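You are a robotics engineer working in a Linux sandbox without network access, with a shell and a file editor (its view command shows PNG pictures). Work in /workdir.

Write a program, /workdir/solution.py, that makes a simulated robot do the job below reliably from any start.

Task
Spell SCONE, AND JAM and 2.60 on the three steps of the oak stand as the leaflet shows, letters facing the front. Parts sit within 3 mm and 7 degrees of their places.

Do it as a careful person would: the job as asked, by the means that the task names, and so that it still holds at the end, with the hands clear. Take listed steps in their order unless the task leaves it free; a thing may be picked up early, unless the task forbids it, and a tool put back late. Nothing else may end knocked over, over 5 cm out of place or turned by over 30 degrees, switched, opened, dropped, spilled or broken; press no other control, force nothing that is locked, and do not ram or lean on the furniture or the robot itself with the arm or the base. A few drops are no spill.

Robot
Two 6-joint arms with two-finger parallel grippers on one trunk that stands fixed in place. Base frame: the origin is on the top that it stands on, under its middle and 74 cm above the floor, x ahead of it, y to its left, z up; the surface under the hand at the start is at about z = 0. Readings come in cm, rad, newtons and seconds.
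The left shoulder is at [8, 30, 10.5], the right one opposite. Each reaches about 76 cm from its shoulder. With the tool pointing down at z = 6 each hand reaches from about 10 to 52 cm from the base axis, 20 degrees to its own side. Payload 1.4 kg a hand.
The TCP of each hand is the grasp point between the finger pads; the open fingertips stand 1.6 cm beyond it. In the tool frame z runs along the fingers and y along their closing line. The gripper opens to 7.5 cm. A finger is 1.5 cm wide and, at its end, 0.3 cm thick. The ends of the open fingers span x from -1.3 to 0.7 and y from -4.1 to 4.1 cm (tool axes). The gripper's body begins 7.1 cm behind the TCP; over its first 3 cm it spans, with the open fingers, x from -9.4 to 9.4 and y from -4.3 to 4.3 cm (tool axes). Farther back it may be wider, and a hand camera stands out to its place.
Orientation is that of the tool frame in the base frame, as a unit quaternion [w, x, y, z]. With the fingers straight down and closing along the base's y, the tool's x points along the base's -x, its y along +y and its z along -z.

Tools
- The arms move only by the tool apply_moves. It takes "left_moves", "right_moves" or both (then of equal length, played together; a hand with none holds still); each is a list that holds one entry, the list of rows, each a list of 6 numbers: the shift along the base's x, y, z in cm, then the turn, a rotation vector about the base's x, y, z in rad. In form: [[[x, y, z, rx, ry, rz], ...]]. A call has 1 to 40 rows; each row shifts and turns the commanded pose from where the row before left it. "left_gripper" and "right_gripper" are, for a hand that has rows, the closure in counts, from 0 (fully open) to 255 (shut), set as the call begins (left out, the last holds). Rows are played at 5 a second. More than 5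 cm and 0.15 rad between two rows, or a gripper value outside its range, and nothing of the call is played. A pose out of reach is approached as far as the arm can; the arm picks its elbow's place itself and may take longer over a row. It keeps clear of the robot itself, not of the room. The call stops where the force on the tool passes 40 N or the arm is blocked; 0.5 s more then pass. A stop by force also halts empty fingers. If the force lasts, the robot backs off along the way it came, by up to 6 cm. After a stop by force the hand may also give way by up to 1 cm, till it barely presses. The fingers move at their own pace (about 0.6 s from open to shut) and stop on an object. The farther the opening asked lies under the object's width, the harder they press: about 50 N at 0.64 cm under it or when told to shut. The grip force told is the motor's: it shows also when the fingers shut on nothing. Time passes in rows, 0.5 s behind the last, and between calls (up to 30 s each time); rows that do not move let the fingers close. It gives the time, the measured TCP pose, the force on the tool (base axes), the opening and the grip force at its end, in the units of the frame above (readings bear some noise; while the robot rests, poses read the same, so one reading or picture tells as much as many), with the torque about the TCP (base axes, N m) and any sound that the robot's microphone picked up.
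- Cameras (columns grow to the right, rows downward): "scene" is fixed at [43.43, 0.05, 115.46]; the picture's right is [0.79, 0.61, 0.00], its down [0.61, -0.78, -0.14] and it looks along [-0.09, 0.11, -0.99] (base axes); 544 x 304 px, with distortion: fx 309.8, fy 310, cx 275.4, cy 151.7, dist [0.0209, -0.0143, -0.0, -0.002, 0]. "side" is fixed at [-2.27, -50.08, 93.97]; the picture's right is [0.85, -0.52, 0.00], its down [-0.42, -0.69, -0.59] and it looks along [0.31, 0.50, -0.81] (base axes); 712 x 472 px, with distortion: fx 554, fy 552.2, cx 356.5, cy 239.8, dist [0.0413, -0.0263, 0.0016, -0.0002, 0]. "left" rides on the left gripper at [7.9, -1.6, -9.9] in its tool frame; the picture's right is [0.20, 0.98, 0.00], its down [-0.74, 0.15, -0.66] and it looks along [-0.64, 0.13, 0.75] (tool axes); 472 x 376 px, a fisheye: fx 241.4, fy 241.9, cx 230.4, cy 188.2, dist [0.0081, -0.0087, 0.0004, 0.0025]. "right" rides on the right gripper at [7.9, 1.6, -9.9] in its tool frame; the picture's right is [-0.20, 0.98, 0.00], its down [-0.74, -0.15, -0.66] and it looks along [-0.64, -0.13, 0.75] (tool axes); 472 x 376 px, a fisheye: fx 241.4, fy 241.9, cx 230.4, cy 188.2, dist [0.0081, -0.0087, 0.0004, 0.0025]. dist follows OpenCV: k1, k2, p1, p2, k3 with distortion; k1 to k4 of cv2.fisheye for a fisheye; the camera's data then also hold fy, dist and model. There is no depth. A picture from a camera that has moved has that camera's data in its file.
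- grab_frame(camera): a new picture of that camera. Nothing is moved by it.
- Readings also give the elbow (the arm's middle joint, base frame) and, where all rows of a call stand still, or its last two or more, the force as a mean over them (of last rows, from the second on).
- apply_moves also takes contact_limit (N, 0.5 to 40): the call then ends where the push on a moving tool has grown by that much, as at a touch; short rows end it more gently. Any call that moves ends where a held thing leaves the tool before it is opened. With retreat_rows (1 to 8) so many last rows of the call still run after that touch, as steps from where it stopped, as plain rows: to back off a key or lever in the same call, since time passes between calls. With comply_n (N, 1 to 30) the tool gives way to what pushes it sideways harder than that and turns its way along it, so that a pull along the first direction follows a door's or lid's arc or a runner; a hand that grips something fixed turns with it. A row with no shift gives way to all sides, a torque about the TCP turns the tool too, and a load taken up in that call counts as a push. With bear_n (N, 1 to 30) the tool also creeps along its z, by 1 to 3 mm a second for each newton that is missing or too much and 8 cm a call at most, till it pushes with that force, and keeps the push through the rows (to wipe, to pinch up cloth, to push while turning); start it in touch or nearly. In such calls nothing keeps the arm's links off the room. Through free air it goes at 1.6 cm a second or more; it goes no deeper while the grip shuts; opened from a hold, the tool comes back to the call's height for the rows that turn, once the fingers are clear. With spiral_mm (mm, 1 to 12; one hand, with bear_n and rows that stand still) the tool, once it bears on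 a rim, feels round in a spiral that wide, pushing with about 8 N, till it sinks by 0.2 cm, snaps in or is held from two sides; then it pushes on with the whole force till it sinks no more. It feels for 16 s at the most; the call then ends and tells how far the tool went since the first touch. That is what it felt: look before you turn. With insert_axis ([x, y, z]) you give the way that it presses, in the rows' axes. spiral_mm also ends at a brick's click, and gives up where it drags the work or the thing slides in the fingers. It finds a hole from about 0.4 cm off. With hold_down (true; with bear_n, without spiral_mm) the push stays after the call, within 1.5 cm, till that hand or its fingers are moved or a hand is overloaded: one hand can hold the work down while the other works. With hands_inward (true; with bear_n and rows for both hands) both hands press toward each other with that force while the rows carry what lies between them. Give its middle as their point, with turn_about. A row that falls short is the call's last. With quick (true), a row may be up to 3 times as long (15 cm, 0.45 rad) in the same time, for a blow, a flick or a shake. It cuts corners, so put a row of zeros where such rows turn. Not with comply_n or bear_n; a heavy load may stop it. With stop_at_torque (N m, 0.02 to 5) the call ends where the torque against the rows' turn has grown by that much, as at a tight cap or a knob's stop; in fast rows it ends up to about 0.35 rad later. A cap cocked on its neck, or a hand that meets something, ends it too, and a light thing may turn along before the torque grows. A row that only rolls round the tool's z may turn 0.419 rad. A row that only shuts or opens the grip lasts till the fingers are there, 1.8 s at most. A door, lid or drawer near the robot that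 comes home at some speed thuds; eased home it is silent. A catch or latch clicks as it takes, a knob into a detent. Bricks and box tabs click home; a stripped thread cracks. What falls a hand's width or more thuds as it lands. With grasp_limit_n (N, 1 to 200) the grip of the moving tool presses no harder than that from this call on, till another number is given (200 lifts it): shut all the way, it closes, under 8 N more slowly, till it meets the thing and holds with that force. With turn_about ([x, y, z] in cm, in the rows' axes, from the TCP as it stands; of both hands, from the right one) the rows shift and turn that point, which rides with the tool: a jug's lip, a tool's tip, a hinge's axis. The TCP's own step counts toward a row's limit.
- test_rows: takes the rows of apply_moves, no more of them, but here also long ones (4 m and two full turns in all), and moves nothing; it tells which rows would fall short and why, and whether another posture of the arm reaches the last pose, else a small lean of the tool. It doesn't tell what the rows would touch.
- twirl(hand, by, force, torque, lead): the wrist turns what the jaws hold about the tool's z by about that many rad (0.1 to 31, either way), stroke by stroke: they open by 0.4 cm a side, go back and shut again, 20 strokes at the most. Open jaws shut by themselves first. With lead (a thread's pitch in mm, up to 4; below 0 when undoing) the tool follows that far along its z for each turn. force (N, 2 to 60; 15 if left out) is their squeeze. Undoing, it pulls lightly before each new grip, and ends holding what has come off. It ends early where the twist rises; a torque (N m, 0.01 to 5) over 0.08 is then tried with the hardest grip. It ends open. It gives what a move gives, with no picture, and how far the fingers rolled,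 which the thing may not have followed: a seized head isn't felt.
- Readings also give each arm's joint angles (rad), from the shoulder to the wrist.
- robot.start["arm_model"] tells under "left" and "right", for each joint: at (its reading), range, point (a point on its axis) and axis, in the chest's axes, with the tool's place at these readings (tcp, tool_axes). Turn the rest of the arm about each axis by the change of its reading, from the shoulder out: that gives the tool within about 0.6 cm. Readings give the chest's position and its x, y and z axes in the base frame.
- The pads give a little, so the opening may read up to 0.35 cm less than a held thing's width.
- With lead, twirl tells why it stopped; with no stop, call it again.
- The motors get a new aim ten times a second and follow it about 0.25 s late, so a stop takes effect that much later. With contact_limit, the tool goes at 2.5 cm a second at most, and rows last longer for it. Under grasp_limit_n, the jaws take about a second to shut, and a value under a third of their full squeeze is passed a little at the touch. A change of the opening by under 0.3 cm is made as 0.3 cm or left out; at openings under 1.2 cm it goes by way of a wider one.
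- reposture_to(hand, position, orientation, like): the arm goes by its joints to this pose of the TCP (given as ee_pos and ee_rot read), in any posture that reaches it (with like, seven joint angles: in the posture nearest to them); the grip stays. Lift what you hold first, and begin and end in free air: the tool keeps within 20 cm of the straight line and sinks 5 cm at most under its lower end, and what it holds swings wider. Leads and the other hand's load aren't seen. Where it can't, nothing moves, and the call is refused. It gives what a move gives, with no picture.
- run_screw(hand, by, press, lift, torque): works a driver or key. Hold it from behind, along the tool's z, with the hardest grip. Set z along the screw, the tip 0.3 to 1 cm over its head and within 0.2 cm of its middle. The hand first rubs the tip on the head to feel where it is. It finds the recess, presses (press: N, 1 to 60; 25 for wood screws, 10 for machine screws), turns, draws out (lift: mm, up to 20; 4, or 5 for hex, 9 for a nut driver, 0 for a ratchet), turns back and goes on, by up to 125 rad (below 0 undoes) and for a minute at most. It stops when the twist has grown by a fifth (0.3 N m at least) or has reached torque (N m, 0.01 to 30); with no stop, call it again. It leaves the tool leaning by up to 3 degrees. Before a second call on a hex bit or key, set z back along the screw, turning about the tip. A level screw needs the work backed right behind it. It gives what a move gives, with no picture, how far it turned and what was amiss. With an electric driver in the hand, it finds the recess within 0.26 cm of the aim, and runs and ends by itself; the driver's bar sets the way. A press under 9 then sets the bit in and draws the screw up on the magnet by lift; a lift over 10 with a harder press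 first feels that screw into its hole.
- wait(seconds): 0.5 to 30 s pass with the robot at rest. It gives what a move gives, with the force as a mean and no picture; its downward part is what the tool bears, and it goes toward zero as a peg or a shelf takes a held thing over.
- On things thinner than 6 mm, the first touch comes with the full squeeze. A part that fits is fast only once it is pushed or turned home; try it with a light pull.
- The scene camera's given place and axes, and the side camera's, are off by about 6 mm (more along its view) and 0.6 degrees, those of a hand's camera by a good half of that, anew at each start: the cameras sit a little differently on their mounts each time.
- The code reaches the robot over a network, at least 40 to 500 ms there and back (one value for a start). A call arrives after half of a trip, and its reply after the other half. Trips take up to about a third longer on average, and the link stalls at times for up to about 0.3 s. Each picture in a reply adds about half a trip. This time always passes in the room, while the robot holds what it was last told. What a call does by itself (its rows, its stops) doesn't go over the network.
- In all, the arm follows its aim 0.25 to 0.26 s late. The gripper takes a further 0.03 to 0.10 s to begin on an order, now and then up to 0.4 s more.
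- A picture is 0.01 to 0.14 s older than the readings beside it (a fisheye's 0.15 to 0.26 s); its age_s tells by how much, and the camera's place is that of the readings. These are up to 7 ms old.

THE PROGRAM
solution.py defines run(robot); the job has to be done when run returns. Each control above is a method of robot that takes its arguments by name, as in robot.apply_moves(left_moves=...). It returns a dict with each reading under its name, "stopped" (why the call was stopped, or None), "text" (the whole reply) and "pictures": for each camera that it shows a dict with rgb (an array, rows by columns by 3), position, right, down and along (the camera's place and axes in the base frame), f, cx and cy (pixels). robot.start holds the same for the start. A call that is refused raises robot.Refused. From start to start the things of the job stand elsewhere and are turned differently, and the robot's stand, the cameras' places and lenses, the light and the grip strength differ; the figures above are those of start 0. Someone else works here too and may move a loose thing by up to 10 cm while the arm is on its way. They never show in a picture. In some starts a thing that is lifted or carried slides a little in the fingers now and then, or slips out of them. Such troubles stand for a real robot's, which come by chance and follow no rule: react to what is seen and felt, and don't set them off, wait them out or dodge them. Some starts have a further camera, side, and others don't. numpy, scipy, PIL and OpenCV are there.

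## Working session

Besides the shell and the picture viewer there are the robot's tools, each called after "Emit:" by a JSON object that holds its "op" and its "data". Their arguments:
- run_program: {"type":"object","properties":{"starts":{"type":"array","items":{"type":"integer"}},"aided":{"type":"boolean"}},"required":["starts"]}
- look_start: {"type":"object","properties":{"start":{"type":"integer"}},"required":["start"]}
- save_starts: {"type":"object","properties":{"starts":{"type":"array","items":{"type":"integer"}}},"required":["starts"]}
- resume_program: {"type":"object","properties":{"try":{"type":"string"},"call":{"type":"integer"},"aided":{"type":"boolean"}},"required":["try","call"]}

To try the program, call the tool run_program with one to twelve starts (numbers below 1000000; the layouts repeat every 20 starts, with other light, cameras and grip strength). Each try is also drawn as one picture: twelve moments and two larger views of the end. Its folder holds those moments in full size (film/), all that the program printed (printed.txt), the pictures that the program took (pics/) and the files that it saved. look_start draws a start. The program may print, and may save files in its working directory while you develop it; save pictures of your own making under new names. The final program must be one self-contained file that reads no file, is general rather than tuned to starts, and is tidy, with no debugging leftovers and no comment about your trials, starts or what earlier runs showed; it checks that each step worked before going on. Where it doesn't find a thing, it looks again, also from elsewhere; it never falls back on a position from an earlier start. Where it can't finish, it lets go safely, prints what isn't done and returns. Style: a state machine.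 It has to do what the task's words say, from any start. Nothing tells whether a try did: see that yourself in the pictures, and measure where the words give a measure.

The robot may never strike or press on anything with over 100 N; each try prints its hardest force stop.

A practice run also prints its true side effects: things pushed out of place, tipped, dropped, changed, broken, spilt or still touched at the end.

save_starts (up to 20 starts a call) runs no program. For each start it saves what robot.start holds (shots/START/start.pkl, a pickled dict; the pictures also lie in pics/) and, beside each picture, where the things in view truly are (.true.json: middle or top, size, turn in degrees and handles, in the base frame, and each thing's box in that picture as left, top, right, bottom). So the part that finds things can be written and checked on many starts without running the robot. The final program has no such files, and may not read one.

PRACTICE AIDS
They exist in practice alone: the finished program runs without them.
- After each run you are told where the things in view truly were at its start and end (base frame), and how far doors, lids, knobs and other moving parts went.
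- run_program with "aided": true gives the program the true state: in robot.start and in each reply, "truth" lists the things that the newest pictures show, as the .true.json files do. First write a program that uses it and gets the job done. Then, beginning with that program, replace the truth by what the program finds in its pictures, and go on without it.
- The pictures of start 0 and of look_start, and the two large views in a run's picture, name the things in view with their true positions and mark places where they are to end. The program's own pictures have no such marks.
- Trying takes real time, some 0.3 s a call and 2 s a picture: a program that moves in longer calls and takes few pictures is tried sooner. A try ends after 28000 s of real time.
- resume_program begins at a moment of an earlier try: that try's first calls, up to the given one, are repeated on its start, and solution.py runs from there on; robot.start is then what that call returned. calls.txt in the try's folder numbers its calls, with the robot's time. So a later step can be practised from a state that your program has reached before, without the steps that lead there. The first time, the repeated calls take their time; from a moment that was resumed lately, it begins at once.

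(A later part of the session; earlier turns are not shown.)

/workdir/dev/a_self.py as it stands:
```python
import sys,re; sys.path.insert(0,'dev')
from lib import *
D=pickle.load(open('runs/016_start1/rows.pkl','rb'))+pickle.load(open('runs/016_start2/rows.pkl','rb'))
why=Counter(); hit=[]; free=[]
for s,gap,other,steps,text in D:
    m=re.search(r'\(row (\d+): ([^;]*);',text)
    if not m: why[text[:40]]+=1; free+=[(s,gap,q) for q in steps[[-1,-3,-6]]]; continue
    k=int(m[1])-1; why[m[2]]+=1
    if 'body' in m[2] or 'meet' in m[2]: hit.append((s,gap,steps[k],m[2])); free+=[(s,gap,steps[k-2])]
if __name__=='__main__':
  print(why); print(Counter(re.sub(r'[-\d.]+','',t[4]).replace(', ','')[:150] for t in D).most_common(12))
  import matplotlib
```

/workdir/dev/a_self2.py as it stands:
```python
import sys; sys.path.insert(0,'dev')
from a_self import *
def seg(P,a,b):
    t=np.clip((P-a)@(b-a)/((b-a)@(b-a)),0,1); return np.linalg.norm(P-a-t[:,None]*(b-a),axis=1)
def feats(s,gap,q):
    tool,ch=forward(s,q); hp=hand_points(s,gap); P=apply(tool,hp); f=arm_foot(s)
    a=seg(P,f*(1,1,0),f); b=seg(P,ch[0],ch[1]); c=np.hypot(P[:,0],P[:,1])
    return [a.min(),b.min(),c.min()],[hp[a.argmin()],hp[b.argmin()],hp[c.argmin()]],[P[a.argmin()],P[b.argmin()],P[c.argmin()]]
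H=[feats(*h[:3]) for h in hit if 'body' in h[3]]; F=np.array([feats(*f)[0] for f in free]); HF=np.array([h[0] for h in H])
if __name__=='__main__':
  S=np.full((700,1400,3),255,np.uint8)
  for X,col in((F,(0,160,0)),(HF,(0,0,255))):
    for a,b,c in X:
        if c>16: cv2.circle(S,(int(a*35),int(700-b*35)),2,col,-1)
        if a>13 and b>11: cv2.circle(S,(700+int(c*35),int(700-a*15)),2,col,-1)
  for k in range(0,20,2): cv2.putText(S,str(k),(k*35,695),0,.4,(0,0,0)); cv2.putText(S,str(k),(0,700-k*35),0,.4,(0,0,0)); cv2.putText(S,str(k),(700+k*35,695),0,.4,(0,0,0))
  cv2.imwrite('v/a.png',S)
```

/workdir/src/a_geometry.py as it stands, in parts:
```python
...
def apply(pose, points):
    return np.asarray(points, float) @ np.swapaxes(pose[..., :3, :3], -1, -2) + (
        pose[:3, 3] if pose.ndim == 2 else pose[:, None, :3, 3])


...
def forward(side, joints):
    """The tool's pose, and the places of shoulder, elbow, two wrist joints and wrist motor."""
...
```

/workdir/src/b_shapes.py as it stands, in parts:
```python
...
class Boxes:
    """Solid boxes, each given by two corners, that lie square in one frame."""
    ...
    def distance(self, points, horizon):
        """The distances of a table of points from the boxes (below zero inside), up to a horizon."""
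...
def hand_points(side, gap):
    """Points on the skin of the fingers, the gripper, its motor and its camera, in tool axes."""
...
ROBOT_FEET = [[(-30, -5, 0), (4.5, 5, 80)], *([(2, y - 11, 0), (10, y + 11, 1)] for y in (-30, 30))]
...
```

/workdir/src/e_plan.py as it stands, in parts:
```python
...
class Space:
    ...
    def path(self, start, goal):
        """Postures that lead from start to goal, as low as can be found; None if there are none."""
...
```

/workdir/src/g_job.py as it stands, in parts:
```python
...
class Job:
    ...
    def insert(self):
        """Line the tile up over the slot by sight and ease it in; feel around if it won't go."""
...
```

View /workdir/v/a.png

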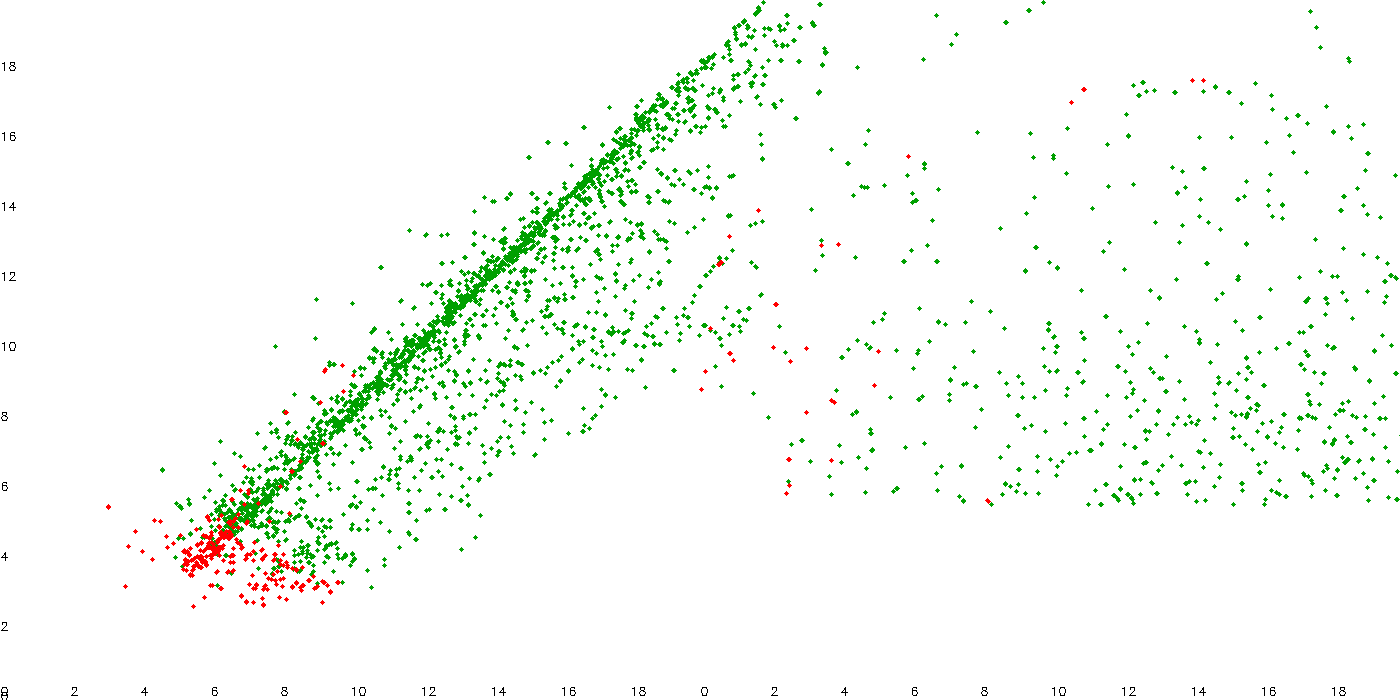

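```bash
cd /workdir; export OMP_NUM_THREADS=1 OPENBLAS_NUM_THREADS=1; cat > dev/a_self3.py <<'E'
import sys; sys.path.insert(0,'dev')
from a_self2 import *
HB=[h for h in hit if 'body' in h[3]]
def feet(s,gap,q):
    tool,ch=forward(s,q); P=apply(tool,hand_points(s,gap)); 
    return [Boxes([b]).distance(P[None],20.).min() for b in ROBOT_FEET]
for (s,gap,q,_),(f,hp,P) in zip(HB,H):
    if f[0]>7.2 and f[1]>5.2:
        tool,ch=forward(s,q); d=feet(s,gap,q); PP=apply(tool,hand_points(s,gap))
        print(s,np.round(f,1),np.round(d,1),'low',PP[PP[:,2].argmin()].round(1),'nearfoot',P[0].round(1),hp[0].round(1),'trunk',P[2].round(1),'wrist',ch[2].round(0),'elbow',ch[1].round(0))
print(((F[:,0]<7.2)|(F[:,1]<5.2)).mean())
print([ (np.round(forward(s,q)[0][:3,3]),s) for s,g,q,w in hit if 'other' in w])
E
python3 dev/a_self3.py | sed 's/  */ /g'
```

```text
1 [ 7.4 5.6 20.8] [14.2 20. 6. ] low [23.9 22.2 4.1] nearfoot [11.5 25.1 11.4] [ -2.1 -2.3 -13. ] trunk [11.2 17.5 7.1] wrist [ 7. 28. 20.] elbow [-4. 51. 18.]
1 [30.3 18.9 3.5] [-1.4 2.3 20. ] low [10.4 -9.7 -1.3] nearfoot [ 5.5 -0.3 11. ] [ 10.1 -0.7 -10.9] trunk [ 3.5 -0.4 10.2] wrist [ 5. -16. 23.] elbow [ 6. 9. 29.]
1 [ 8. 6.1 37.1] [20. 20. 1.6] low [ 9.8 40.1 2.6] nearfoot [ 7.8 37.6 12.4] [ 0.8 -4.3 -7.1] trunk [-0.6 37.1 12. ] wrist [ 9. 48. 28.] elbow [ 5. 24. 36.]
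1 [9.6 7.4 4.5] [-0.7 20. 6.7] low [ 9.9 13.1 4.2] nearfoot [ 1.4 22.2 13.7] [ 10.1 -0.7 -10.9] trunk [ 3.8 2.4 12. ] wrist [ 1. 7. 28.] elbow [ 6. 30. 37.]
1 [11.5 5.9 7.7] [ 0.9 20. 1.7] low [ 6.6 8.7 -1.3] nearfoot [ 7.9 19.2 14. ] [ 8.7 -2.9 -9.5] trunk [5.2 5.7 6.3] wrist [ 6. -0. 17.] elbow [ 6. 17. 35.]
1 [20. 18. 3.8] [-1.4 12.5 11.8] low [ 4.9 -4. 1.7] nearfoot [ 5.7 10. 9.2] [ 10.1 -1.8 -10.9] trunk [ 3.8 0. 11. ] wrist [12. 2. 25.] elbow [ 7. 24. 37.]
1 [39.8 33.1 10.6] [ 4.6 2.4 20. ] low [ 10.8 -19. 3.4] nearfoot [ 4.4 -9.6 14.1] [ -4.4 -3.3 -13. ] trunk [ 4.4 -9.6 14.1] wrist [ 5. -6. 25.] elbow [ 6. 17. 35.]
1 [10.2 9.1 11.9] [ 5.3 20. 2.9] low [10.5 18.3 3.7] nearfoot [ 9.1 20.3 5. ] [ 0.6 -1.3 1.6] trunk [ 5.8 10.3 15.1] wrist [16. 8. 27.] elbow [ 6. 29. 37.]
1 [ 9.8 9.6 39.3] [20. 20. 1.6] low [11.2 40.1 2.1] nearfoot [ 9. 39.3 3.6] [0.6 1.3 1.6] trunk [17. 35.4 16.6] wrist [19. 55. 22.] elbow [ 9. 36. 36.]
1 [12.6 6.5 8.6] [ 2.2 20. 9.5] low [7. 9.7 6.7] nearfoot [10.3 22.5 19.7] [ 8.7 -2.9 -9.5] trunk [ 3.4 8. 14.3] wrist [ 1. 7. 25.] elbow [ 6. 29. 37.]
1 [22.6 20.6 2.6] [-2.1 17.1 15.4] low [ 2.9 -1. 5.6] nearfoot [10. 8.3 15.3] [ -4.4 3.3 -13. ] trunk [ 2.6 -0. 7.3] wrist [ 7. 11. 24.] elbow [ 6. 34. 36.]
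1 [40.7 23.9 11. ] [ 5.7 3.4 20. ] low [ 4.6 -18.3 4.3] nearfoot [ 5.2 -10.7 7.6] [-6.8 -4.3 -7.1] trunk [ 2.3 -10.7 7.1] wrist [ 1. -16. 24.] elbow [ 4. 8. 28.]
1 [ 8.2 8.2 38.6] [20. 20. 0.1] low [11.6 38.3 0.6] nearfoot [ 9.3 37.5 1.7] [0.6 1.3 1.6] trunk [ 9.3 37.5 1.7] wrist [16. 55. 20.] elbow [ 9. 37. 36.]
1 [36.2 27.9 6. ] [ 0.9 6.5 20. ] low [ 3.3 -11.2 4.1] nearfoot [ 2.4 -5.9 13.3] [ 0.8 -4.3 -8.6] trunk [-0.1 -6. 12.8] wrist [-4. -7. 28.] elbow [ 2. 17. 34.]
1 [ 8.5 6.7 15. ] [ 8.8 20. 4.7] low [ 6. 19.4 5.7] nearfoot [ 7.1 22.5 14.3] [ 0.8 4.3 -7.1] trunk [ 4.2 14.4 14.6] wrist [12. 16. 31.] elbow [ 2. 39. 34.]
1 [23.1 17.6 0.9] [-3.7 14.4 17.9] low [ 4.6 -2.2 6.3] nearfoot [13. 10. 19.7] [ 10.1 -2.9 -10.9] trunk [ 0.8 -0.3 13.8] wrist [ 1. 0. 26.] elbow [ 5. 23. 36.]
1 [ 8.9 8.1 11. ] [ 4.3 20. 0.2] low [11. 20. 1.] nearfoot [ 9.8 21.9 2.2] [ 0.6 -1.3 1.6] trunk [6.9 8.6 9.1] wrist [12. 9. 25.] elbow [ 6. 30. 37.]
1 [10.1 9.3 38.8] [20. 20. 3.4] low [10.5 41.1 4.3] nearfoot [ 8.5 39.8 5.7] [0.6 1.3 1.6] trunk [17.5 34.6 17.6] wrist [17. 53. 26.] elbow [ 7. 32. 37.]
1 [10.2 8.4 4.5] [-1.4 19.8 5.7] low [13.8 9.5 1.7] nearfoot [ 4.4 19.9 8.8] [ 10.1 -0.7 -10.9] trunk [ 3.1 3.3 12.4] wrist [ 2. 6. 23.] elbow [ 5. 27. 37.]
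1 [8.6 6.6 6.2] [ 0.2 20. 3. ] low [10. 15.1 1.7] nearfoot [ 1.3 23.2 12.9] [ 10.1 -0.7 -10.9] trunk [4.7 4. 8.3] wrist [ 3. 6. 25.] elbow [ 6. 28. 37.]
1 [23.5 19.2 2.1] [-2.9 10.7 17.9] low [11.8 -4.6 3.6] nearfoot [10.4 7.3 14.7] [ 10.1 -2.9 -10.9] trunk [ 1.6 -1.3 13.7] wrist [-1. -2. 25.] elbow [ 4. 20. 36.]
1 [ 9.3 9.4 39.7] [20. 20. 2.6] low [ 7.8 50.7 1.4] nearfoot [10. 38.4 4.6] [0.6 1.3 1.6] trunk [10. 38.4 4.6] wrist [ 6. 60. 19.] elbow [ 6. 41. 35.]
1 [ 7.9 6.6 15.4] [ 8.7 20. -0.5] low [11. 21.7 -1. ] nearfoot [ 9. 22.6 0.4] [ 0.6 -1.3 1.6] trunk [10.2 11.5 8.1] wrist [22. 13. 21.] elbow [ 9. 27. 37.]
1 [10.1 9.1 10.7] [ 4. 20. 3.7] low [ 7.6 17.8 4.5] nearfoot [ 8.3 20.2 5.7] [0.6 1.3 1.6] trunk [ 7.3 7.9 16. ] wrist [ 9. 6. 27.] elbow [ 6. 29. 37.]
1 [ 9.2 7.3 39.6] [20. 20. 1.1] low [11.4 40.6 1.4] nearfoot [ 9.4 38.5 11.4] [ 0.8 4.3 -7.1] trunk [10.7 38.1 2.3] wrist [ 8. 50. 25.] elbow [ 6. 28. 37.]
1 [13.3 11.9 8.2] [ 1.9 20. 2.1] low [ 7.8 9. -0.7] nearfoot [13.3 18.9 0.8] [-0.4 -1.3 1.6] trunk [4.2 7.1 7.3] wrist [ 5. 2. 18.] elbow [ 6. 20. 36.]
1 [ 9.9 8. 13.9] [ 7.1 20. 1.8] low [ 7.8 17.2 2. ] nearfoot [12.6 22.6 9.3] [ 0.8 -4.3 -7.1] trunk [ 8.8 10.7 12.3] wrist [22. 14. 23.] elbow [ 7. 29. 37.]
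1 [26.4 24.4 2.2] [-3.3 12.8 20. ] low [10.7 -6.5 6.6] nearfoot [ 9.9 4.8 17.2] [ -4.4 3.3 -13. ] trunk [-0.2 -2.2 14.7] wrist [ 8. 9. 27.] elbow [ 6. 33. 36.]
1 [ 9.9 8. 10.9] [ 4.2 20. 1.6] low [ 5.3 17.2 1.9] nearfoot [ 6.4 20.1 11.8] [ 0.8 4.3 -7.1] trunk [ 6.8 8.6 11.4] wrist [ 5. 11. 27.] elbow [ 6. 34. 36.]
1 [29.1 26.4 0.6] [-4.9 18.6 20. ] low [11.7 -4.7 14.3] nearfoot [ 8.6 2.9 20.9] [ 0.8 4.3 -8.6] trunk [-0.3 0.5 20.4] wrist [ 7. 6. 37.] elbow [ 6. 31. 37.]
1 [41.3 34.4 14.1] [ 7.5 0.9 20. ] low [ 11.6 -22. 1.3] nearfoot [ 8.7 -11.2 12. ] [ -4.4 -3.3 -13. ] trunk [ 7. -12.2 13.5] wrist [10. -6. 22.] elbow [ 8. 16. 34.]
1 [11.1 9.1 9.5] [ 3.9 20. 2.8] low [ 6.8 16.7 2.8] nearfoot [ 4.6 19. 9.9] [ 0.6 3.3 -4.7] trunk [ 3. 9. 15.7] wrist [ 1. 8. 27.] elbow [ 6. 30. 37.]
1 [ 8.1 6.3 12.4] [ 5.8 20. 4.5] low [ 8.7 20. 5.5] nearfoot [ 6.6 22.7 14.1] [ 0.8 -4.3 -7.1] trunk [ 6.9 10.3 15.7] wrist [ 7. 16. 31.] elbow [ 5. 41. 33.]
1 [23.2 22.2 5.1] [-0.9 16.7 12.4] low [16.1 -2.8 2.8] nearfoot [3.8 6.9 3.6] [ 10.1 -0.7 -10.9] trunk [4.5 2.5 6.9] wrist [ 6. 5. 25.] elbow [ 6. 27. 37.]
1 [11.3 8.1 5. ] [-0.6 19.6 8.6] low [9.2 2.9 1.7] nearfoot [ 7.4 19.1 13.2] [ 10.1 -2.9 -10.9] trunk [3.9 3.2 8.4] wrist [ 3. 1. 20.] elbow [ 5. 21. 36.]
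-1 [ 8.3 7.4 12.4] [ 5.7 3.3 20. ] low [ 14.5 -17.8 -0.7] nearfoot [ 3.6 -22.1 6.9] [ 8.7 0.7 -9.5] trunk [ 8. -9.5 10.4] wrist [ 7. -7. 22.] elbow [ 6. -28. 37.]
-1 [10.6 9. 6.4] [ 0.2 6.9 20. ] low [ 13.7 -14.3 6.9] nearfoot [ 9.6 -20.1 8.5] [0.6 3.6 1.6] trunk [ 3.6 -5.3 15.4] wrist [ 2. -3. 26.] elbow [ 5. -25. 37.]
-1 [ 8.9 5.5 11.9] [ 5.3 1.8 20. ] low [ 11.7 -13.2 -5.4] nearfoot [ 10.1 -22.5 12.8] [ 10.1 2.9 -10.9] trunk [ 9. -7.8 2.3] wrist [ 6. -4. 12.] elbow [ 6. -16. 34.]
-1 [15.9 13.3 3.8] [-1.1 4.7 17.9] low [ 7.3 -1.5 -3.1] nearfoot [ 10.8 -14.8 2.9] [ 0.6 -3.3 1.6] trunk [ 3.4 -1.5 7.4] wrist [ 5. 8. 15.] elbow [ 6. -11. 31.]
-1 [29. 21.7 0.5] [-4. 20. 12.3] low [14. 4.6 4.7] nearfoot [ 1.5 -1.4 12.6] [ 10.1 0.7 -10.9] trunk [ 0.5 0.1 11.3] wrist [ 8. 11. 29.] elbow [ 7. -14. 33.]
-1 [16. 14.1 2.5] [-2.4 7.6 20. ] low [ 11. -12.7 5.1] nearfoot [ 8.7 -14.3 11.7] [ 0.6 5.6 -5.2] trunk [ 2.2 -1.3 11.3] wrist [ 2. -5. 28.] elbow [ 6. -28. 37.]
-1 [9.6 7.6 7.6] [ 1.1 3.1 20. ] low [ 11.7 -13.5 2.4] nearfoot [ 11.1 -21.9 10.6] [-4.1 -5.6 -4.7] trunk [ 4.6 -6.1 15.1] wrist [ 17. -14. 28.] elbow [ 4. -33. 36.]
-1 [41.3 29.2 14.4] [ 8.1 20. 2. ] low [18.7 12.5 -0.1] nearfoot [10.7 11. 5.8] [ 0.6 -5.6 -6.1] trunk [ 6.3 12.9 17.2] wrist [20. 8. 20.] elbow [ 12. -13. 31.]
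-1 [24.8 22.9 0.3] [-4.3 15. 13.5] low [10.3 -0.5 1.5] nearfoot [ 9.5 -5.5 7.6] [ 0.6 -5.6 -6.1] trunk [ 0.2 0.3 14.6] wrist [13. -8. 26.] elbow [ 6. -30. 37.]
-1 [20.7 14.6 0. ] [-5. 20. 20.] low [ 2.7 -0.8 11.7] nearfoot [ 1.5 -13. 21.5] [ 10.1 2.9 -10.9] trunk [ 0. 0. 15.4] wrist [-0. -2. 38.] elbow [ 5. -26. 37.]
-1 [13.3 7.4 5.6] [-0.8 1.6 20. ] low [ 3.9 -8. -2.3] nearfoot [ 11. -17.7 0.1] [0.6 3.6 1.6] trunk [ 3.7 -4.2 5.7] wrist [ 4. 2. 16.] elbow [ 5. -16. 34.]
-1 [30.9 13.9 0.8] [-3.7 20. 4.7] low [0.8 7.4 0.1] nearfoot [ 0.8 0.2 14.8] [ 10.1 2.9 -10.9] trunk [ 0.8 0.2 14.8] wrist [-2. 17. 24.] elbow [ 2. -7. 27.]
-1 [11.3 7.9 2.9] [-1.8 10.3 20. ] low [ 10.2 -10.3 6.5] nearfoot [ 2.5 -20.5 15.6] [ 10.1 2.9 -10.9] trunk [ 2.7 -0.9 14.2] wrist [ 0. -6. 30.] elbow [ 6. -29. 37.]
-1 [10.8 9.6 8.2] [ 1.7 0.5 20. ] low [ 6.9 -15.1 -2.4] nearfoot [ 10.1 -20.1 1.6] [ 0.6 -3.6 1.6] trunk [ 4.6 -6.7 10.3] wrist [ 4. -4. 22.] elbow [ 6. -25. 37.]
-1 [14.3 12.4 2.6] [-2.6 6. 20. ] low [10.4 -9.3 4.1] nearfoot [ 8. -15.8 6.1] [0.6 3.6 1.6] trunk [ 1.9 -1.7 11.4] wrist [ 3. -2. 28.] elbow [ 6. -26. 37.]
-1 [10.2 6.1 7.7] [ 2.1 4.5 20. ] low [ 6.1 -18.8 5.5] nearfoot [ 6.1 -19.8 5.9] [0.6 3.3 1.6] trunk [ 2.9 -7.1 11.5] wrist [ 1. -7. 28.] elbow [ 6. -30. 37.]
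-1 [ 8.6 6.8 39.2] [20. 0.3 20. ] low [ 2. -40.9 -2.6] nearfoot [ 8.3 -38.3 10.3] [ -4.4 3.3 -13. ] trunk [ 8.3 -38.3 10.3] wrist [ 5. -37. 20.] elbow [ 8. -14. 30.]
-1 [11.3 10.7 8.5] [ 1.9 3. 20. ] low [ 9.4 -16. -0.7] nearfoot [ 5.3 -18.8 4.5] [0.6 3.6 1.6] trunk [ 5. -6.9 9.1] wrist [17. -1. 20.] elbow [ 10. -20. 35.]
-1 [ 7.5 5.7 14.5] [ 7.8 4.2 20. ] low [ 17.3 -16.8 2. ] nearfoot [ 10.2 -24.4 13.3] [ -4.4 3.3 -13. ] trunk [ 8.6 -11.6 13.4] wrist [ 8. -28. 24.] elbow [ -8. -48. 20.]
-1 [11.3 9.2 7.8] [ 1.1 1.4 20. ] low [ 7.7 -16.7 -0.3] nearfoot [ 0.1 -20.5 11.6] [ 8.7 0.7 -9.5] trunk [ 5.5 -5.5 10.8] wrist [ 4. -3. 22.] elbow [ 6. -23. 36.]
-1 [22.6 20.8 1. ] [-4.9 17.6 20. ] low [ 7.3 1.7 11.3] nearfoot [12.9 -9.7 17.8] [-9.4 -4.3 -8.6] trunk [-0.9 0.5 24.5] wrist [ 7. -15. 32.] elbow [ 5. -40. 34.]
-1 [ 8.5 7.4 19.8] [13.7 2.9 20. ] low [ 14.4 -20. -1. ] nearfoot [ 11.1 -23.2 5.1] [-1.6 -3.8 0.2] trunk [17.6 -9. 11. ] wrist [ 31. -20. 19.] elbow [ 14. -27. 36.]
-1 [9.9 6.8 4. ] [-1.6 5.5 20. ] low [ 9.5 -12.6 1.1] nearfoot [ 5.5 -20.9 14.5] [ 10.1 2.9 -10.9] trunk [ 2.9 -2.7 7.6] wrist [ 3. -4. 25.] elbow [ 6. -26. 37.]
-1 [ 8.2 6.5 14. ] [ 7.3 3.2 20. ] low [ 14.1 -21.9 1.3] nearfoot [ 9.2 -22.4 8.6] [-4.4 5.6 -6.1] trunk [ 9.7 -10.1 8.4] wrist [ 11. -18. 27.] elbow [ 1. -41. 33.]
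-1 [11.3 8.3 4.6] [-0.6 7.4 20. ] low [ 12.7 -11. 0.8] nearfoot [ 4. -19. 12.] [ 10.1 2.9 -10.9] trunk [ 4.1 -2.1 10.8] wrist [ 3. -1. 22.] elbow [ 5. -22. 36.]
-1 [10.9 5.5 6.3] [-0. 4.4 20. ] low [ 6.7 -18.2 5.3] nearfoot [ 6.6 -19.1 5.7] [0.6 3.6 1.6] trunk [ 2.3 -5.9 9. ] wrist [ 1. -2. 26.] elbow [ 5. -25. 37.]
-1 [ 9.8 8.8 40.3] [20. 3.6 20. ] low [ 18. -52.7 4.4] nearfoot [ 9.9 -39. 6.5] [ 8.7 2.9 -12.3] trunk [ 9.9 -39. 6.5] wrist [ 10. -37. 24.] elbow [ -3. -16. 29.]
-1 [21.9 17.6 0.1] [-4.9 12.8 17.3] low [ 4.8 -1.3 5.3] nearfoot [ 5.2 -8.1 7.8] [ 0.6 -3.6 1.6] trunk [-0.1 -0.1 21.4] wrist [14. 5. 29.] elbow [ 9. -19. 35.]
-1 [19.2 17.4 3. ] [-2.4 10.1 20. ] low [10.5 -1.3 6.6] nearfoot [ -1. -12.2 7.8] [ 10.1 0.7 -10.9] trunk [ 1.5 -2.6 19. ] wrist [ 1. -7. 29.] elbow [ 6. -31. 37.]
-1 [10.6 10.4 8.5] [ 2.6 3.4 20. ] low [ 10.5 -14.8 -0.2] nearfoot [ 8.5 -19.7 4.6] [0.6 3.6 1.6] trunk [ 7.1 -4.6 5.8] wrist [18. -2. 22.] elbow [ 10. -21. 36.]
-1 [32.7 27.4 1.7] [-3.4 20. 15.5] low [ 1.2 2.7 12.9] nearfoot [ 2.2 2.1 15. ] [-6.9 5.6 -6.1] trunk [ 0.3 1.6 22.4] wrist [-2. 1. 33.] elbow [ 4. -23. 36.]
-1 [19.8 15. 3.9] [-0.8 15. 12.5] low [11.1 -1.1 0.3] nearfoot [ 9. -10.7 13.9] [ 10.1 0.7 -10.9] trunk [ 3.7 -0.9 8.6] wrist [13. 4. 26.] elbow [ 8. -19. 35.]
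-1 [30.3 27.8 4. ] [-1.7 19.5 9. ] low [13. 4.1 -0.6] nearfoot [12.2 -0.3 6. ] [ 0.6 5.6 -6.1] trunk [2.8 2.8 5.5] wrist [ 7. 1. 25.] elbow [ 6. -21. 36.]
-1 [ 9.2 7.7 14.1] [ 7.5 2. 20. ] low [ 12.8 -12.8 0.3] nearfoot [ 8.3 -21.1 7.6] [ 0.6 5.6 -6.1] trunk [ 8.1 -11.6 13. ] wrist [ 15. -19. 26.] elbow [ -0. -38. 34.]
-1 [9.2 6. 4.7] [-1.1 6. 20. ] low [ 7.7 -12.8 3.7] nearfoot [ 6.9 -23.1 16.4] [ 10.1 2.9 -10.9] trunk [ 2.5 -4. 13.2] wrist [ 1. -9. 28.] elbow [ 7. -32. 37.]
-1 [21. 16.1 5. ] [ 0.3 14.4 13.3] low [ 9.7 -2.7 0.9] nearfoot [ 6.8 -9.7 16. ] [ 10.1 0.7 -10.9] trunk [4.8 1.2 4.6] wrist [19. 0. 24.] elbow [ 10. -21. 36.]
-1 [9.2 6.4 8.3] [ 3.2 4.5 20. ] low [ -0.7 -18. 4.7] nearfoot [ 0.4 -26.2 16.7] [ 8.7 0.7 -9.5] trunk [-0.1 -8.3 14.4] wrist [ -0. -12. 30.] elbow [ 8. -35. 36.]
-1 [ 8.3 5.3 35.7] [20. 0.7 20. ] low [ 14.3 -40.7 1.5] nearfoot [ 11.2 -35. 14.6] [ 8.7 0.7 -9.5] trunk [ 11.1 -34. 16.3] wrist [ 12. -51. 25.] elbow [ 6. -30. 37.]
-1 [ 8.3 6.5 37.2] [20. 4.1 20. ] low [ 13.9 -43.1 2.3] nearfoot [ 10.3 -37.1 11. ] [ 0.6 -5.6 -4.7] trunk [ 21.2 -30.5 8.7] wrist [ 22. -42. 27.] elbow [ 3. -28. 36.]
1 [ 7.4 5.6 20.8] [14.2 20. 6. ] low [23.9 22.2 4.1] nearfoot [11.5 25.1 11.4] [ -2.1 -2.3 -13. ] trunk [11.2 17.5 7.1] wrist [ 7. 28. 20.] elbow [-4. 51. 18.]
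1 [30.3 18.9 3.5] [-1.4 2.3 20. ] low [10.4 -9.7 -1.3] nearfoot [ 5.5 -0.3 11. ] [ 10.1 -0.7 -10.9] trunk [ 3.5 -0.4 10.2] wrist [ 5. -16. 23.] elbow [ 6. 9. 29.]
1 [ 8. 6.1 37.1] [20. 20. 1.6] low [ 9.8 40.1 2.6] nearfoot [ 7.8 37.6 12.4] [ 0.8 -4.3 -7.1] trunk [-0.6 37.1 12. ] wrist [ 9. 48. 28.] elbow [ 5. 24. 36.]
1 [9.6 7.4 4.5] [-0.7 20. 6.7] low [ 9.9 13.1 4.2] nearfoot [ 1.4 22.2 13.7] [ 10.1 -0.7 -10.9] trunk [ 3.8 2.5 11.9] wrist [ 1. 7. 28.] elbow [ 6. 30. 37.]
1 [11.5 5.9 7.7] [ 0.9 20. 1.7] low [ 6.6 8.7 -1.3] nearfoot [ 7.9 19.2 14. ] [ 8.7 -2.9 -9.5] trunk [5.2 5.7 6.3] wrist [ 6. -0. 17.] elbow [ 6. 17. 35.]
1 [20. 18. 3.7] [-1.4 12.5 11.8] low [ 5. -4. 1.6] nearfoot [ 5.7 10. 9.2] [ 10.1 -1.8 -10.9] trunk [ 3.7 0. 11. ] wrist [12. 2. 25.] elbow [ 7. 24. 37.]
1 [39.8 33.1 10.6] [ 4.6 2.4 20. ] low [ 10.8 -19. 3.4] nearfoot [ 4.4 -9.6 14. ] [ -4.4 -3.3 -13. ] trunk [ 4.4 -9.6 14. ] wrist [ 5. -6. 25.] elbow [ 6. 17. 35.]
1 [10.2 9.1 11.9] [ 5.3 20. 2.9] low [10.5 18.3 3.7] nearfoot [ 9. 20.3 5. ] [ 0.6 -1.3 1.6] trunk [ 5.8 10.3 15.1] wrist [16. 8. 27.] elbow [ 6. 29. 37.]
1 [ 9.8 9.6 39.3] [20. 20. 1.6] low [11.2 40.1 2.1] nearfoot [ 9. 39.3 3.6] [0.6 1.3 1.6] trunk [17. 35.4 16.7] wrist [19. 55. 22.] elbow [ 9. 36. 36.]
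1 [12.6 6.5 8.7] [ 2.2 20. 9.5] low [7. 9.7 6.7] nearfoot [10.3 22.6 19.7] [ 8.7 -2.9 -9.5] trunk [ 3.4 8. 14.3] wrist [ 1. 7. 25.] elbow [ 6. 29. 37.]
1 [22.6 20.6 2.6] [-2.1 17.1 15.4] low [ 2.9 -1. 5.6] nearfoot [10. 8.3 15.3] [ -4.4 3.3 -13. ] trunk [ 2.6 -0. 7.3] wrist [ 7. 11. 24.] elbow [ 6. 34. 36.]
1 [40.7 23.9 11. ] [ 5.7 3.4 20. ] low [ 4.6 -18.3 4.3] nearfoot [ 5.2 -10.7 7.6] [-6.8 -4.3 -7.1] trunk [ 2.3 -10.7 7.1] wrist [ 1. -16. 24.] elbow [ 4. 8. 28.]
1 [ 8.2 8.2 38.6] [20. 20. 0.2] low [11.7 38.3 0.6] nearfoot [ 9.3 37.5 1.8] [0.6 1.3 1.6] trunk [ 9.3 37.5 1.8] wrist [16. 55. 20.] elbow [ 9. 37. 36.]
1 [36.2 27.9 6. ] [ 0.9 6.5 20. ] low [ 3.3 -11.2 4.1] nearfoot [ 2.4 -5.9 13.3] [ 0.8 -4.3 -8.6] trunk [-0.1 -6. 12.8] wrist [-4. -7. 28.] elbow [ 2. 17. 34.]
1 [ 8.5 6.7 15.1] [ 8.8 20. 4.7] low [ 6. 19.4 5.7] nearfoot [ 7.1 22.5 14.3] [ 0.8 4.3 -7.1] trunk [ 4.2 14.5 14.6] wrist [12. 16. 31.] elbow [ 2. 39. 34.]
1 [23.1 17.6 0.9] [-3.7 14.4 17.9] low [ 4.6 -2.1 6.3] nearfoot [13. 10. 19.7] [ 10.1 -2.9 -10.9] trunk [ 0.8 -0.3 13.8] wrist [ 1. 0. 26.] elbow [ 5. 23. 36.]
1 [ 9.6 8.5 11.4] [ 4.7 20. 0.9] low [11.7 19.5 1.4] nearfoot [10.3 21.4 2.5] [ 0.6 -1.3 1.6] trunk [8.2 8. 9.6] wrist [13. 9. 25.] elbow [ 6. 30. 37.]
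1 [ 9.1 8.5 38.7] [20. 20. 3.] low [ 9.6 40.3 4. ] nearfoot [ 7.7 39. 5.5] [0.6 1.3 1.6] trunk [17.4 34.6 17.2] wrist [16. 53. 26.] elbow [ 7. 33. 37.]
1 [10.2 8.4 4.5] [-1.4 19.8 5.7] low [13.7 9.6 1.7] nearfoot [ 4.3 19.9 8.8] [ 10.1 -0.7 -10.9] trunk [ 3.1 3.3 12.4] wrist [ 2. 6. 23.] elbow [ 5. 27. 37.]
1 [8.6 6.6 6.2] [ 0.2 20. 3. ] low [10. 15.1 1.7] nearfoot [ 1.3 23.2 12.9] [ 10.1 -0.7 -10.9] trunk [4.7 4.1 8.3] wrist [ 3. 6. 25.] elbow [ 6. 28. 37.]
1 [23.4 19.2 3. ] [-2.3 11.3 18. ] low [13.3 -4.4 4.1] nearfoot [11.5 7.7 15. ] [ 10.1 -2.9 -10.9] trunk [ 1.3 -2.7 13.3] wrist [ 1. -2. 25.] elbow [ 5. 20. 36.]
1 [ 9.3 9.4 39.6] [20. 20. 2.6] low [ 7.9 50.7 1.4] nearfoot [10.1 38.3 4.6] [0.6 1.3 1.6] trunk [10.1 38.3 4.6] wrist [ 6. 60. 19.] elbow [ 6. 41. 35.]
1 [ 7.9 6.6 15.4] [ 8.7 20. -0.5] low [11.1 21.7 -1. ] nearfoot [ 8.9 22.6 0.5] [ 0.6 -1.3 1.6] trunk [10.2 11.5 8.1] wrist [22. 13. 21.] elbow [ 9. 27. 37.]
1 [10. 9. 10.7] [ 4. 20. 3.6] low [ 7.6 17.9 4.5] nearfoot [ 8.2 20.2 5.7] [0.6 1.3 1.6] trunk [ 7.2 7.9 16. ] wrist [ 9. 6. 27.] elbow [ 6. 29. 37.]
1 [ 9.2 7.3 39.6] [20. 20. 1.1] low [11.4 40.7 1.4] nearfoot [ 9.4 38.5 11.4] [ 0.8 4.3 -7.1] trunk [10.7 38.1 2.3] wrist [ 8. 50. 25.] elbow [ 6. 28. 37.]
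1 [13.3 11.9 8.2] [ 1.9 20. 2. ] low [ 7.8 9. -0.7] nearfoot [13.3 18.9 0.8] [-0.4 -1.3 1.6] trunk [4.2 7.1 7.3] wrist [ 5. 2. 18.] elbow [ 6. 20. 36.]
1 [10.3 8.4 14.3] [ 7.6 20. 2. ] low [ 8.9 17. 2.1] nearfoot [13.2 22.6 9.7] [ 0.8 -4.3 -7.1] trunk [ 9.9 10.4 12.3] wrist [23. 14. 24.] elbow [ 7. 29. 37.]
1 [26.4 24.3 2.2] [-3.4 12.8 20. ] low [10.7 -6.5 6.6] nearfoot [ 9.9 4.8 17.2] [ -4.4 3.3 -13. ] trunk [-0.2 -2.2 14.7] wrist [ 8. 9. 27.] elbow [ 6. 33. 36.]
1 [ 9.9 8. 10.9] [ 4.2 20. 1.6] low [ 5.3 17.2 1.9] nearfoot [ 6.4 20.2 11.8] [ 0.8 4.3 -7.1] trunk [ 6.8 8.6 11.4] wrist [ 5. 11. 27.] elbow [ 6. 34. 36.]
1 [29.1 26.4 0.6] [-4.9 18.6 20. ] low [11.7 -4.7 14.3] nearfoot [ 8.6 2.9 20.9] [ 0.8 4.3 -8.6] trunk [-0.3 0.5 20.4] wrist [ 7. 6. 37.] elbow [ 6. 31. 37.]
1 [41.3 34.4 14.1] [ 7.5 0.9 20. ] low [ 11.6 -22. 1.3] nearfoot [ 8.7 -11.2 12. ] [ -4.4 -3.3 -13. ] trunk [ 7. -12.2 13.5] wrist [10. -6. 22.] elbow [ 8. 16. 34.]
1 [11.1 9.1 9.5] [ 3.9 20. 2.8] low [ 6.8 16.8 2.8] nearfoot [ 7.4 19. 3.9] [0.6 1.3 1.6] trunk [ 3. 9. 15.7] wrist [ 1. 8. 27.] elbow [ 6. 30. 37.]
1 [ 8.1 6.3 12.4] [ 5.8 20. 4.5] low [ 8.7 20. 5.5] nearfoot [ 6.6 22.7 14.1] [ 0.8 -4.3 -7.1] trunk [ 6.9 10.3 15.7] wrist [ 7. 16. 31.] elbow [ 5. 41. 33.]
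1 [23.2 22.1 5.1] [-0.9 16.7 12.4] low [16.1 -2.8 2.8] nearfoot [3.8 6.9 3.6] [ 10.1 -0.7 -10.9] trunk [4.5 2.5 6.9] wrist [ 6. 5. 25.] elbow [ 6. 27. 37.]
1 [11.3 8. 5. ] [-0.6 19.6 8.5] low [9.1 2.9 1.7] nearfoot [ 7.4 19.1 13.2] [ 10.1 -2.9 -10.9] trunk [3.9 3.2 8.4] wrist [ 3. 1. 20.] elbow [ 5. 21. 36.]
-1 [ 8.3 7.4 12.4] [ 5.7 3.3 20. ] low [ 14.5 -17.8 -0.7] nearfoot [ 3.6 -22.1 6.9] [ 8.7 0.7 -9.5] trunk [ 8. -9.5 10.5] wrist [ 7. -7. 22.] elbow [ 6. -28. 37.]
-1 [10.6 9. 6.4] [ 0.2 6.9 20. ] low [ 13.7 -14.3 6.9] nearfoot [ 9.6 -20.1 8.5] [0.6 3.6 1.6] trunk [ 3.6 -5.3 15.4] wrist [ 2. -3. 26.] elbow [ 5. -25. 37.]
-1 [ 8.9 5.5 11.9] [ 5.3 1.8 20. ] low [ 11.7 -13.2 -5.4] nearfoot [ 10.1 -22.5 12.8] [ 10.1 2.9 -10.9] trunk [ 9. -7.8 2.3] wrist [ 6. -4. 12.] elbow [ 6. -16. 34.]
-1 [29. 21.7 0.5] [-4. 20. 12.3] low [14. 4.7 4.7] nearfoot [ 1.5 -1.4 12.6] [ 10.1 0.7 -10.9] trunk [ 0.5 0.1 11.3] wrist [ 7. 11. 29.] elbow [ 7. -14. 33.]
-1 [16. 14.1 2.6] [-2.4 7.6 20. ] low [ 11. -12.7 5.2] nearfoot [ 8.7 -14.3 11.7] [ 0.6 5.6 -5.2] trunk [ 2.2 -1.3 11.3] wrist [ 2. -5. 28.] elbow [ 6. -28. 37.]
-1 [9.6 7.6 7.6] [ 1.1 3.1 20. ] low [ 11.7 -13.5 2.4] nearfoot [ 11.1 -21.9 10.6] [-4.1 -5.6 -4.7] trunk [ 4.6 -6.1 15.1] wrist [ 17. -14. 28.] elbow [ 4. -33. 36.]
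-1 [41.3 29.2 14.4] [ 8.1 20. 2. ] low [18.7 12.5 -0.1] nearfoot [10.7 11. 5.8] [ 0.6 -5.6 -6.1] trunk [ 6.3 12.9 17.2] wrist [20. 8. 20.] elbow [ 12. -13. 31.]
-1 [11.3 10.5 6. ] [ 0.9 2.7 20. ] low [ 8.2 -12.5 0.4] nearfoot [ 7.2 -18.8 3.7] [ 0.6 -3.6 1.6] trunk [-1.4 -5.9 11.5] wrist [11. -4. 25.] elbow [ 7. -26. 37.]
-1 [24.7 22.9 0.3] [-4.3 15. 13.5] low [10.3 -0.5 1.5] nearfoot [ 9.5 -5.5 7.6] [ 0.6 -5.6 -6.1] trunk [ 0.2 0.3 14.6] wrist [13. -8. 26.] elbow [ 6. -30. 37.]
-1 [20.7 14.6 0. ] [-5. 20. 20.] low [ 2.7 -0.8 11.7] nearfoot [ 1.5 -13. 21.5] [ 10.1 2.9 -10.9] trunk [ 0. 0. 15.4] wrist [-0. -2. 38.] elbow [ 5. -26. 37.]
-1 [13.3 7.4 5.6] [-0.8 1.6 20. ] low [ 3.9 -8. -2.3] nearfoot [ 8.1 -17.3 13.5] [ 8.7 2.9 -9.5] trunk [ 3.7 -4.2 5.7] wrist [ 4. 2. 16.] elbow [ 5. -16. 34.]
-1 [30.9 13.9 0.8] [-3.7 20. 4.7] low [0.8 7.4 0.1] nearfoot [ 0.8 0.2 14.8] [ 10.1 2.9 -10.9] trunk [ 0.8 0.2 14.8] wrist [-2. 17. 24.] elbow [ 2. -7. 27.]
-1 [11.3 7.9 2.9] [-1.7 10.3 20. ] low [ 10.2 -10.3 6.5] nearfoot [ 2.5 -20.5 15.5] [ 10.1 2.9 -10.9] trunk [ 2.8 -0.9 14.2] wrist [ 0. -6. 30.] elbow [ 6. -29. 37.]
-1 [10.8 9.6 8.2] [ 1.7 0.5 20. ] low [ 6.9 -15.1 -2.4] nearfoot [ 10.1 -20.1 1.7] [ 0.6 -3.6 1.6] trunk [ 4.6 -6.7 10.3] wrist [ 4. -4. 22.] elbow [ 6. -25. 37.]
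-1 [13.8 11.9 2.5] [-2.7 5.5 20. ] low [ 9.3 -9.7 3.6] nearfoot [ 7.5 -16.3 5.9] [0.6 3.6 1.6] trunk [ 1. -2.3 8. ] wrist [ 2. -3. 27.] elbow [ 5. -26. 37.]
-1 [10.2 6.1 7.7] [ 2.1 4.5 20. ] low [ 6.1 -18.8 5.5] nearfoot [ 6.1 -19.8 5.9] [0.6 3.3 1.6] trunk [ 2.9 -7.1 11.6] wrist [ 1. -7. 28.] elbow [ 6. -30. 37.]
-1 [11.2 10.7 8.5] [ 1.9 2.9 20. ] low [ 9.4 -16. -0.7] nearfoot [ 5.3 -18.8 4.5] [0.6 3.6 1.6] trunk [ 5. -6.9 9.1] wrist [17. -1. 20.] elbow [ 10. -20. 35.]
-1 [ 7.5 5.7 14.5] [ 7.8 4.2 20. ] low [ 17.3 -16.8 2. ] nearfoot [ 10.2 -24.4 13.3] [ -4.4 3.3 -13. ] trunk [ 8.6 -11.6 13.4] wrist [ 8. -28. 24.] elbow [ -8. -48. 20.]
-1 [11.3 9.2 7.8] [ 1.1 1.4 20. ] low [ 7.7 -16.7 -0.3] nearfoot [ 0.1 -20.5 11.6] [ 8.7 0.7 -9.5] trunk [ 5.5 -5.5 10.8] wrist [ 4. -3. 22.] elbow [ 6. -23. 36.]
-1 [22.6 20.8 1. ] [-4.8 17.6 20. ] low [ 7.3 1.7 11.3] nearfoot [12.9 -9.7 17.8] [-9.4 -4.3 -8.6] trunk [-0.8 0.5 24.5] wrist [ 7. -15. 32.] elbow [ 5. -40. 34.]
-1 [ 8.5 7.4 19.8] [13.7 2.9 20. ] low [ 14.4 -20. -1. ] nearfoot [ 11.1 -23.2 5.1] [-1.6 -3.8 0.2] trunk [17.6 -9. 11. ] wrist [ 31. -20. 19.] elbow [ 14. -27. 36.]
-1 [9.9 6.8 4. ] [-1.6 5.5 20. ] low [ 9.5 -12.6 1.1] nearfoot [ 5.5 -20.9 14.5] [ 10.1 2.9 -10.9] trunk [ 2.9 -2.7 7.6] wrist [ 3. -4. 25.] elbow [ 6. -26. 37.]
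-1 [ 8.2 6.5 14. ] [ 7.3 3.2 20. ] low [ 14.1 -21.9 1.3] nearfoot [ 9.2 -22.4 8.6] [-4.4 5.6 -6.1] trunk [ 9.7 -10.1 8.4] wrist [ 11. -18. 27.] elbow [ 1. -41. 33.]
-1 [11.3 8.3 4.6] [-0.6 7.5 20. ] low [ 12.7 -11. 0.8] nearfoot [ 4. -19. 12.] [ 10.1 2.9 -10.9] trunk [ 4.1 -2.1 10.8] wrist [ 3. -1. 22.] elbow [ 5. -22. 36.]
-1 [10.9 5.5 6.3] [-0. 4.4 20. ] low [ 6.7 -18.2 5.3] nearfoot [ 6.6 -19.1 5.8] [0.6 3.6 1.6] trunk [ 2.3 -5.9 9. ] wrist [ 1. -2. 26.] elbow [ 5. -25. 37.]
-1 [ 9.8 8.8 40.2] [20. 3.6 20. ] low [ 18. -52.7 4.4] nearfoot [ 9.9 -39. 6.5] [ 8.7 2.9 -12.3] trunk [ 9.9 -39. 6.5] wrist [ 10. -37. 24.] elbow [ -3. -16. 29.]
-1 [21.9 17.6 0.1] [-4.9 12.8 17.3] low [ 4.8 -1.3 5.3] nearfoot [ 5.2 -8.1 7.8] [ 0.6 -3.6 1.6] trunk [-0.1 -0.1 21.4] wrist [14. 5. 29.] elbow [ 9. -19. 35.]
-1 [19.2 17.4 3. ] [-2.4 10.1 20. ] low [10.5 -1.2 6.6] nearfoot [ -1. -12.2 7.8] [ 10.1 0.7 -10.9] trunk [ 1.5 -2.6 19. ] wrist [ 1. -7. 29.] elbow [ 6. -31. 37.]
-1 [10.6 10.4 8.5] [ 2.6 3.5 20. ] low [ 10.5 -14.8 -0.2] nearfoot [ 8.5 -19.7 4.6] [0.6 3.6 1.6] trunk [ 7.1 -4.6 5.8] wrist [18. -2. 22.] elbow [ 10. -21. 36.]
-1 [32.7 27.4 1.7] [-3.4 20. 15.5] low [ 1.2 2.7 12.9] nearfoot [ 2.2 2.1 15. ] [-6.9 5.6 -6.1] trunk [ 0.3 1.6 22.4] wrist [-2. 1. 33.] elbow [ 4. -23. 36.]
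-1 [19.8 15. 3.8] [-0.8 15. 12.5] low [11.2 -1.1 0.3] nearfoot [ 9. -10.7 13.9] [ 10.1 0.7 -10.9] trunk [ 3.7 -0.9 8.6] wrist [13. 4. 26.] elbow [ 8. -19. 35.]
-1 [30.3 27.8 4. ] [-1.7 19.5 9. ] low [13. 4.1 -0.6] nearfoot [12.2 -0.3 6. ] [ 0.6 5.6 -6.1] trunk [2.8 2.8 5.5] wrist [ 7. 1. 25.] elbow [ 6. -21. 36.]
-1 [ 9.2 7.7 14.1] [ 7.5 2. 20. ] low [ 12.8 -12.8 0.3] nearfoot [ 8.3 -21.1 7.6] [ 0.6 5.6 -6.1] trunk [ 8.1 -11.6 13. ] wrist [ 15. -19. 26.] elbow [ -0. -38. 34.]
-1 [9.2 6. 4.7] [-1.1 6. 20. ] low [ 7.7 -12.8 3.7] nearfoot [ 6.9 -23.1 16.4] [ 10.1 2.9 -10.9] trunk [ 2.5 -4. 13.3] wrist [ 1. -9. 28.] elbow [ 7. -32. 37.]
-1 [21. 16.1 5. ] [ 0.3 14.4 13.3] low [ 9.7 -2.7 0.9] nearfoot [ 6.8 -9.7 16. ] [ 10.1 0.7 -10.9] trunk [4.8 1.2 4.6] wrist [19. 0. 24.] elbow [ 10. -21. 36.]
-1 [8.7 6.1 9.2] [ 3.9 4.3 20. ] low [ -1.1 -19.2 4.2] nearfoot [ 0.2 -27.1 16.3] [ 8.7 0.7 -9.5] trunk [ 0.1 -9.2 13.9] wrist [ -2. -12. 30.] elbow [ 8. -35. 36.]
-1 [ 8.3 5.3 35.7] [20. 0.7 20. ] low [ 14.3 -40.7 1.5] nearfoot [ 11.2 -35. 14.6] [ 8.7 0.7 -9.5] trunk [ 11.1 -34. 16.3] wrist [ 12. -51. 25.] elbow [ 6. -30. 37.]
-1 [ 8.3 6.5 37.2] [20. 4.1 20. ] low [ 13.9 -43.1 2.4] nearfoot [ 10.3 -37.1 11. ] [ 0.6 -5.6 -4.7] trunk [ 21.2 -30.5 8.7] wrist [ 22. -42. 27.] elbow [ 3. -28. 36.]
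0.0927947598253275
[(array([ 22., -20., 2.]), 1), (array([ 22., -16., 15.]), 1), (array([ 22., -20., 2.]), 1), (array([ 22., -16., 15.]), 1)]
```

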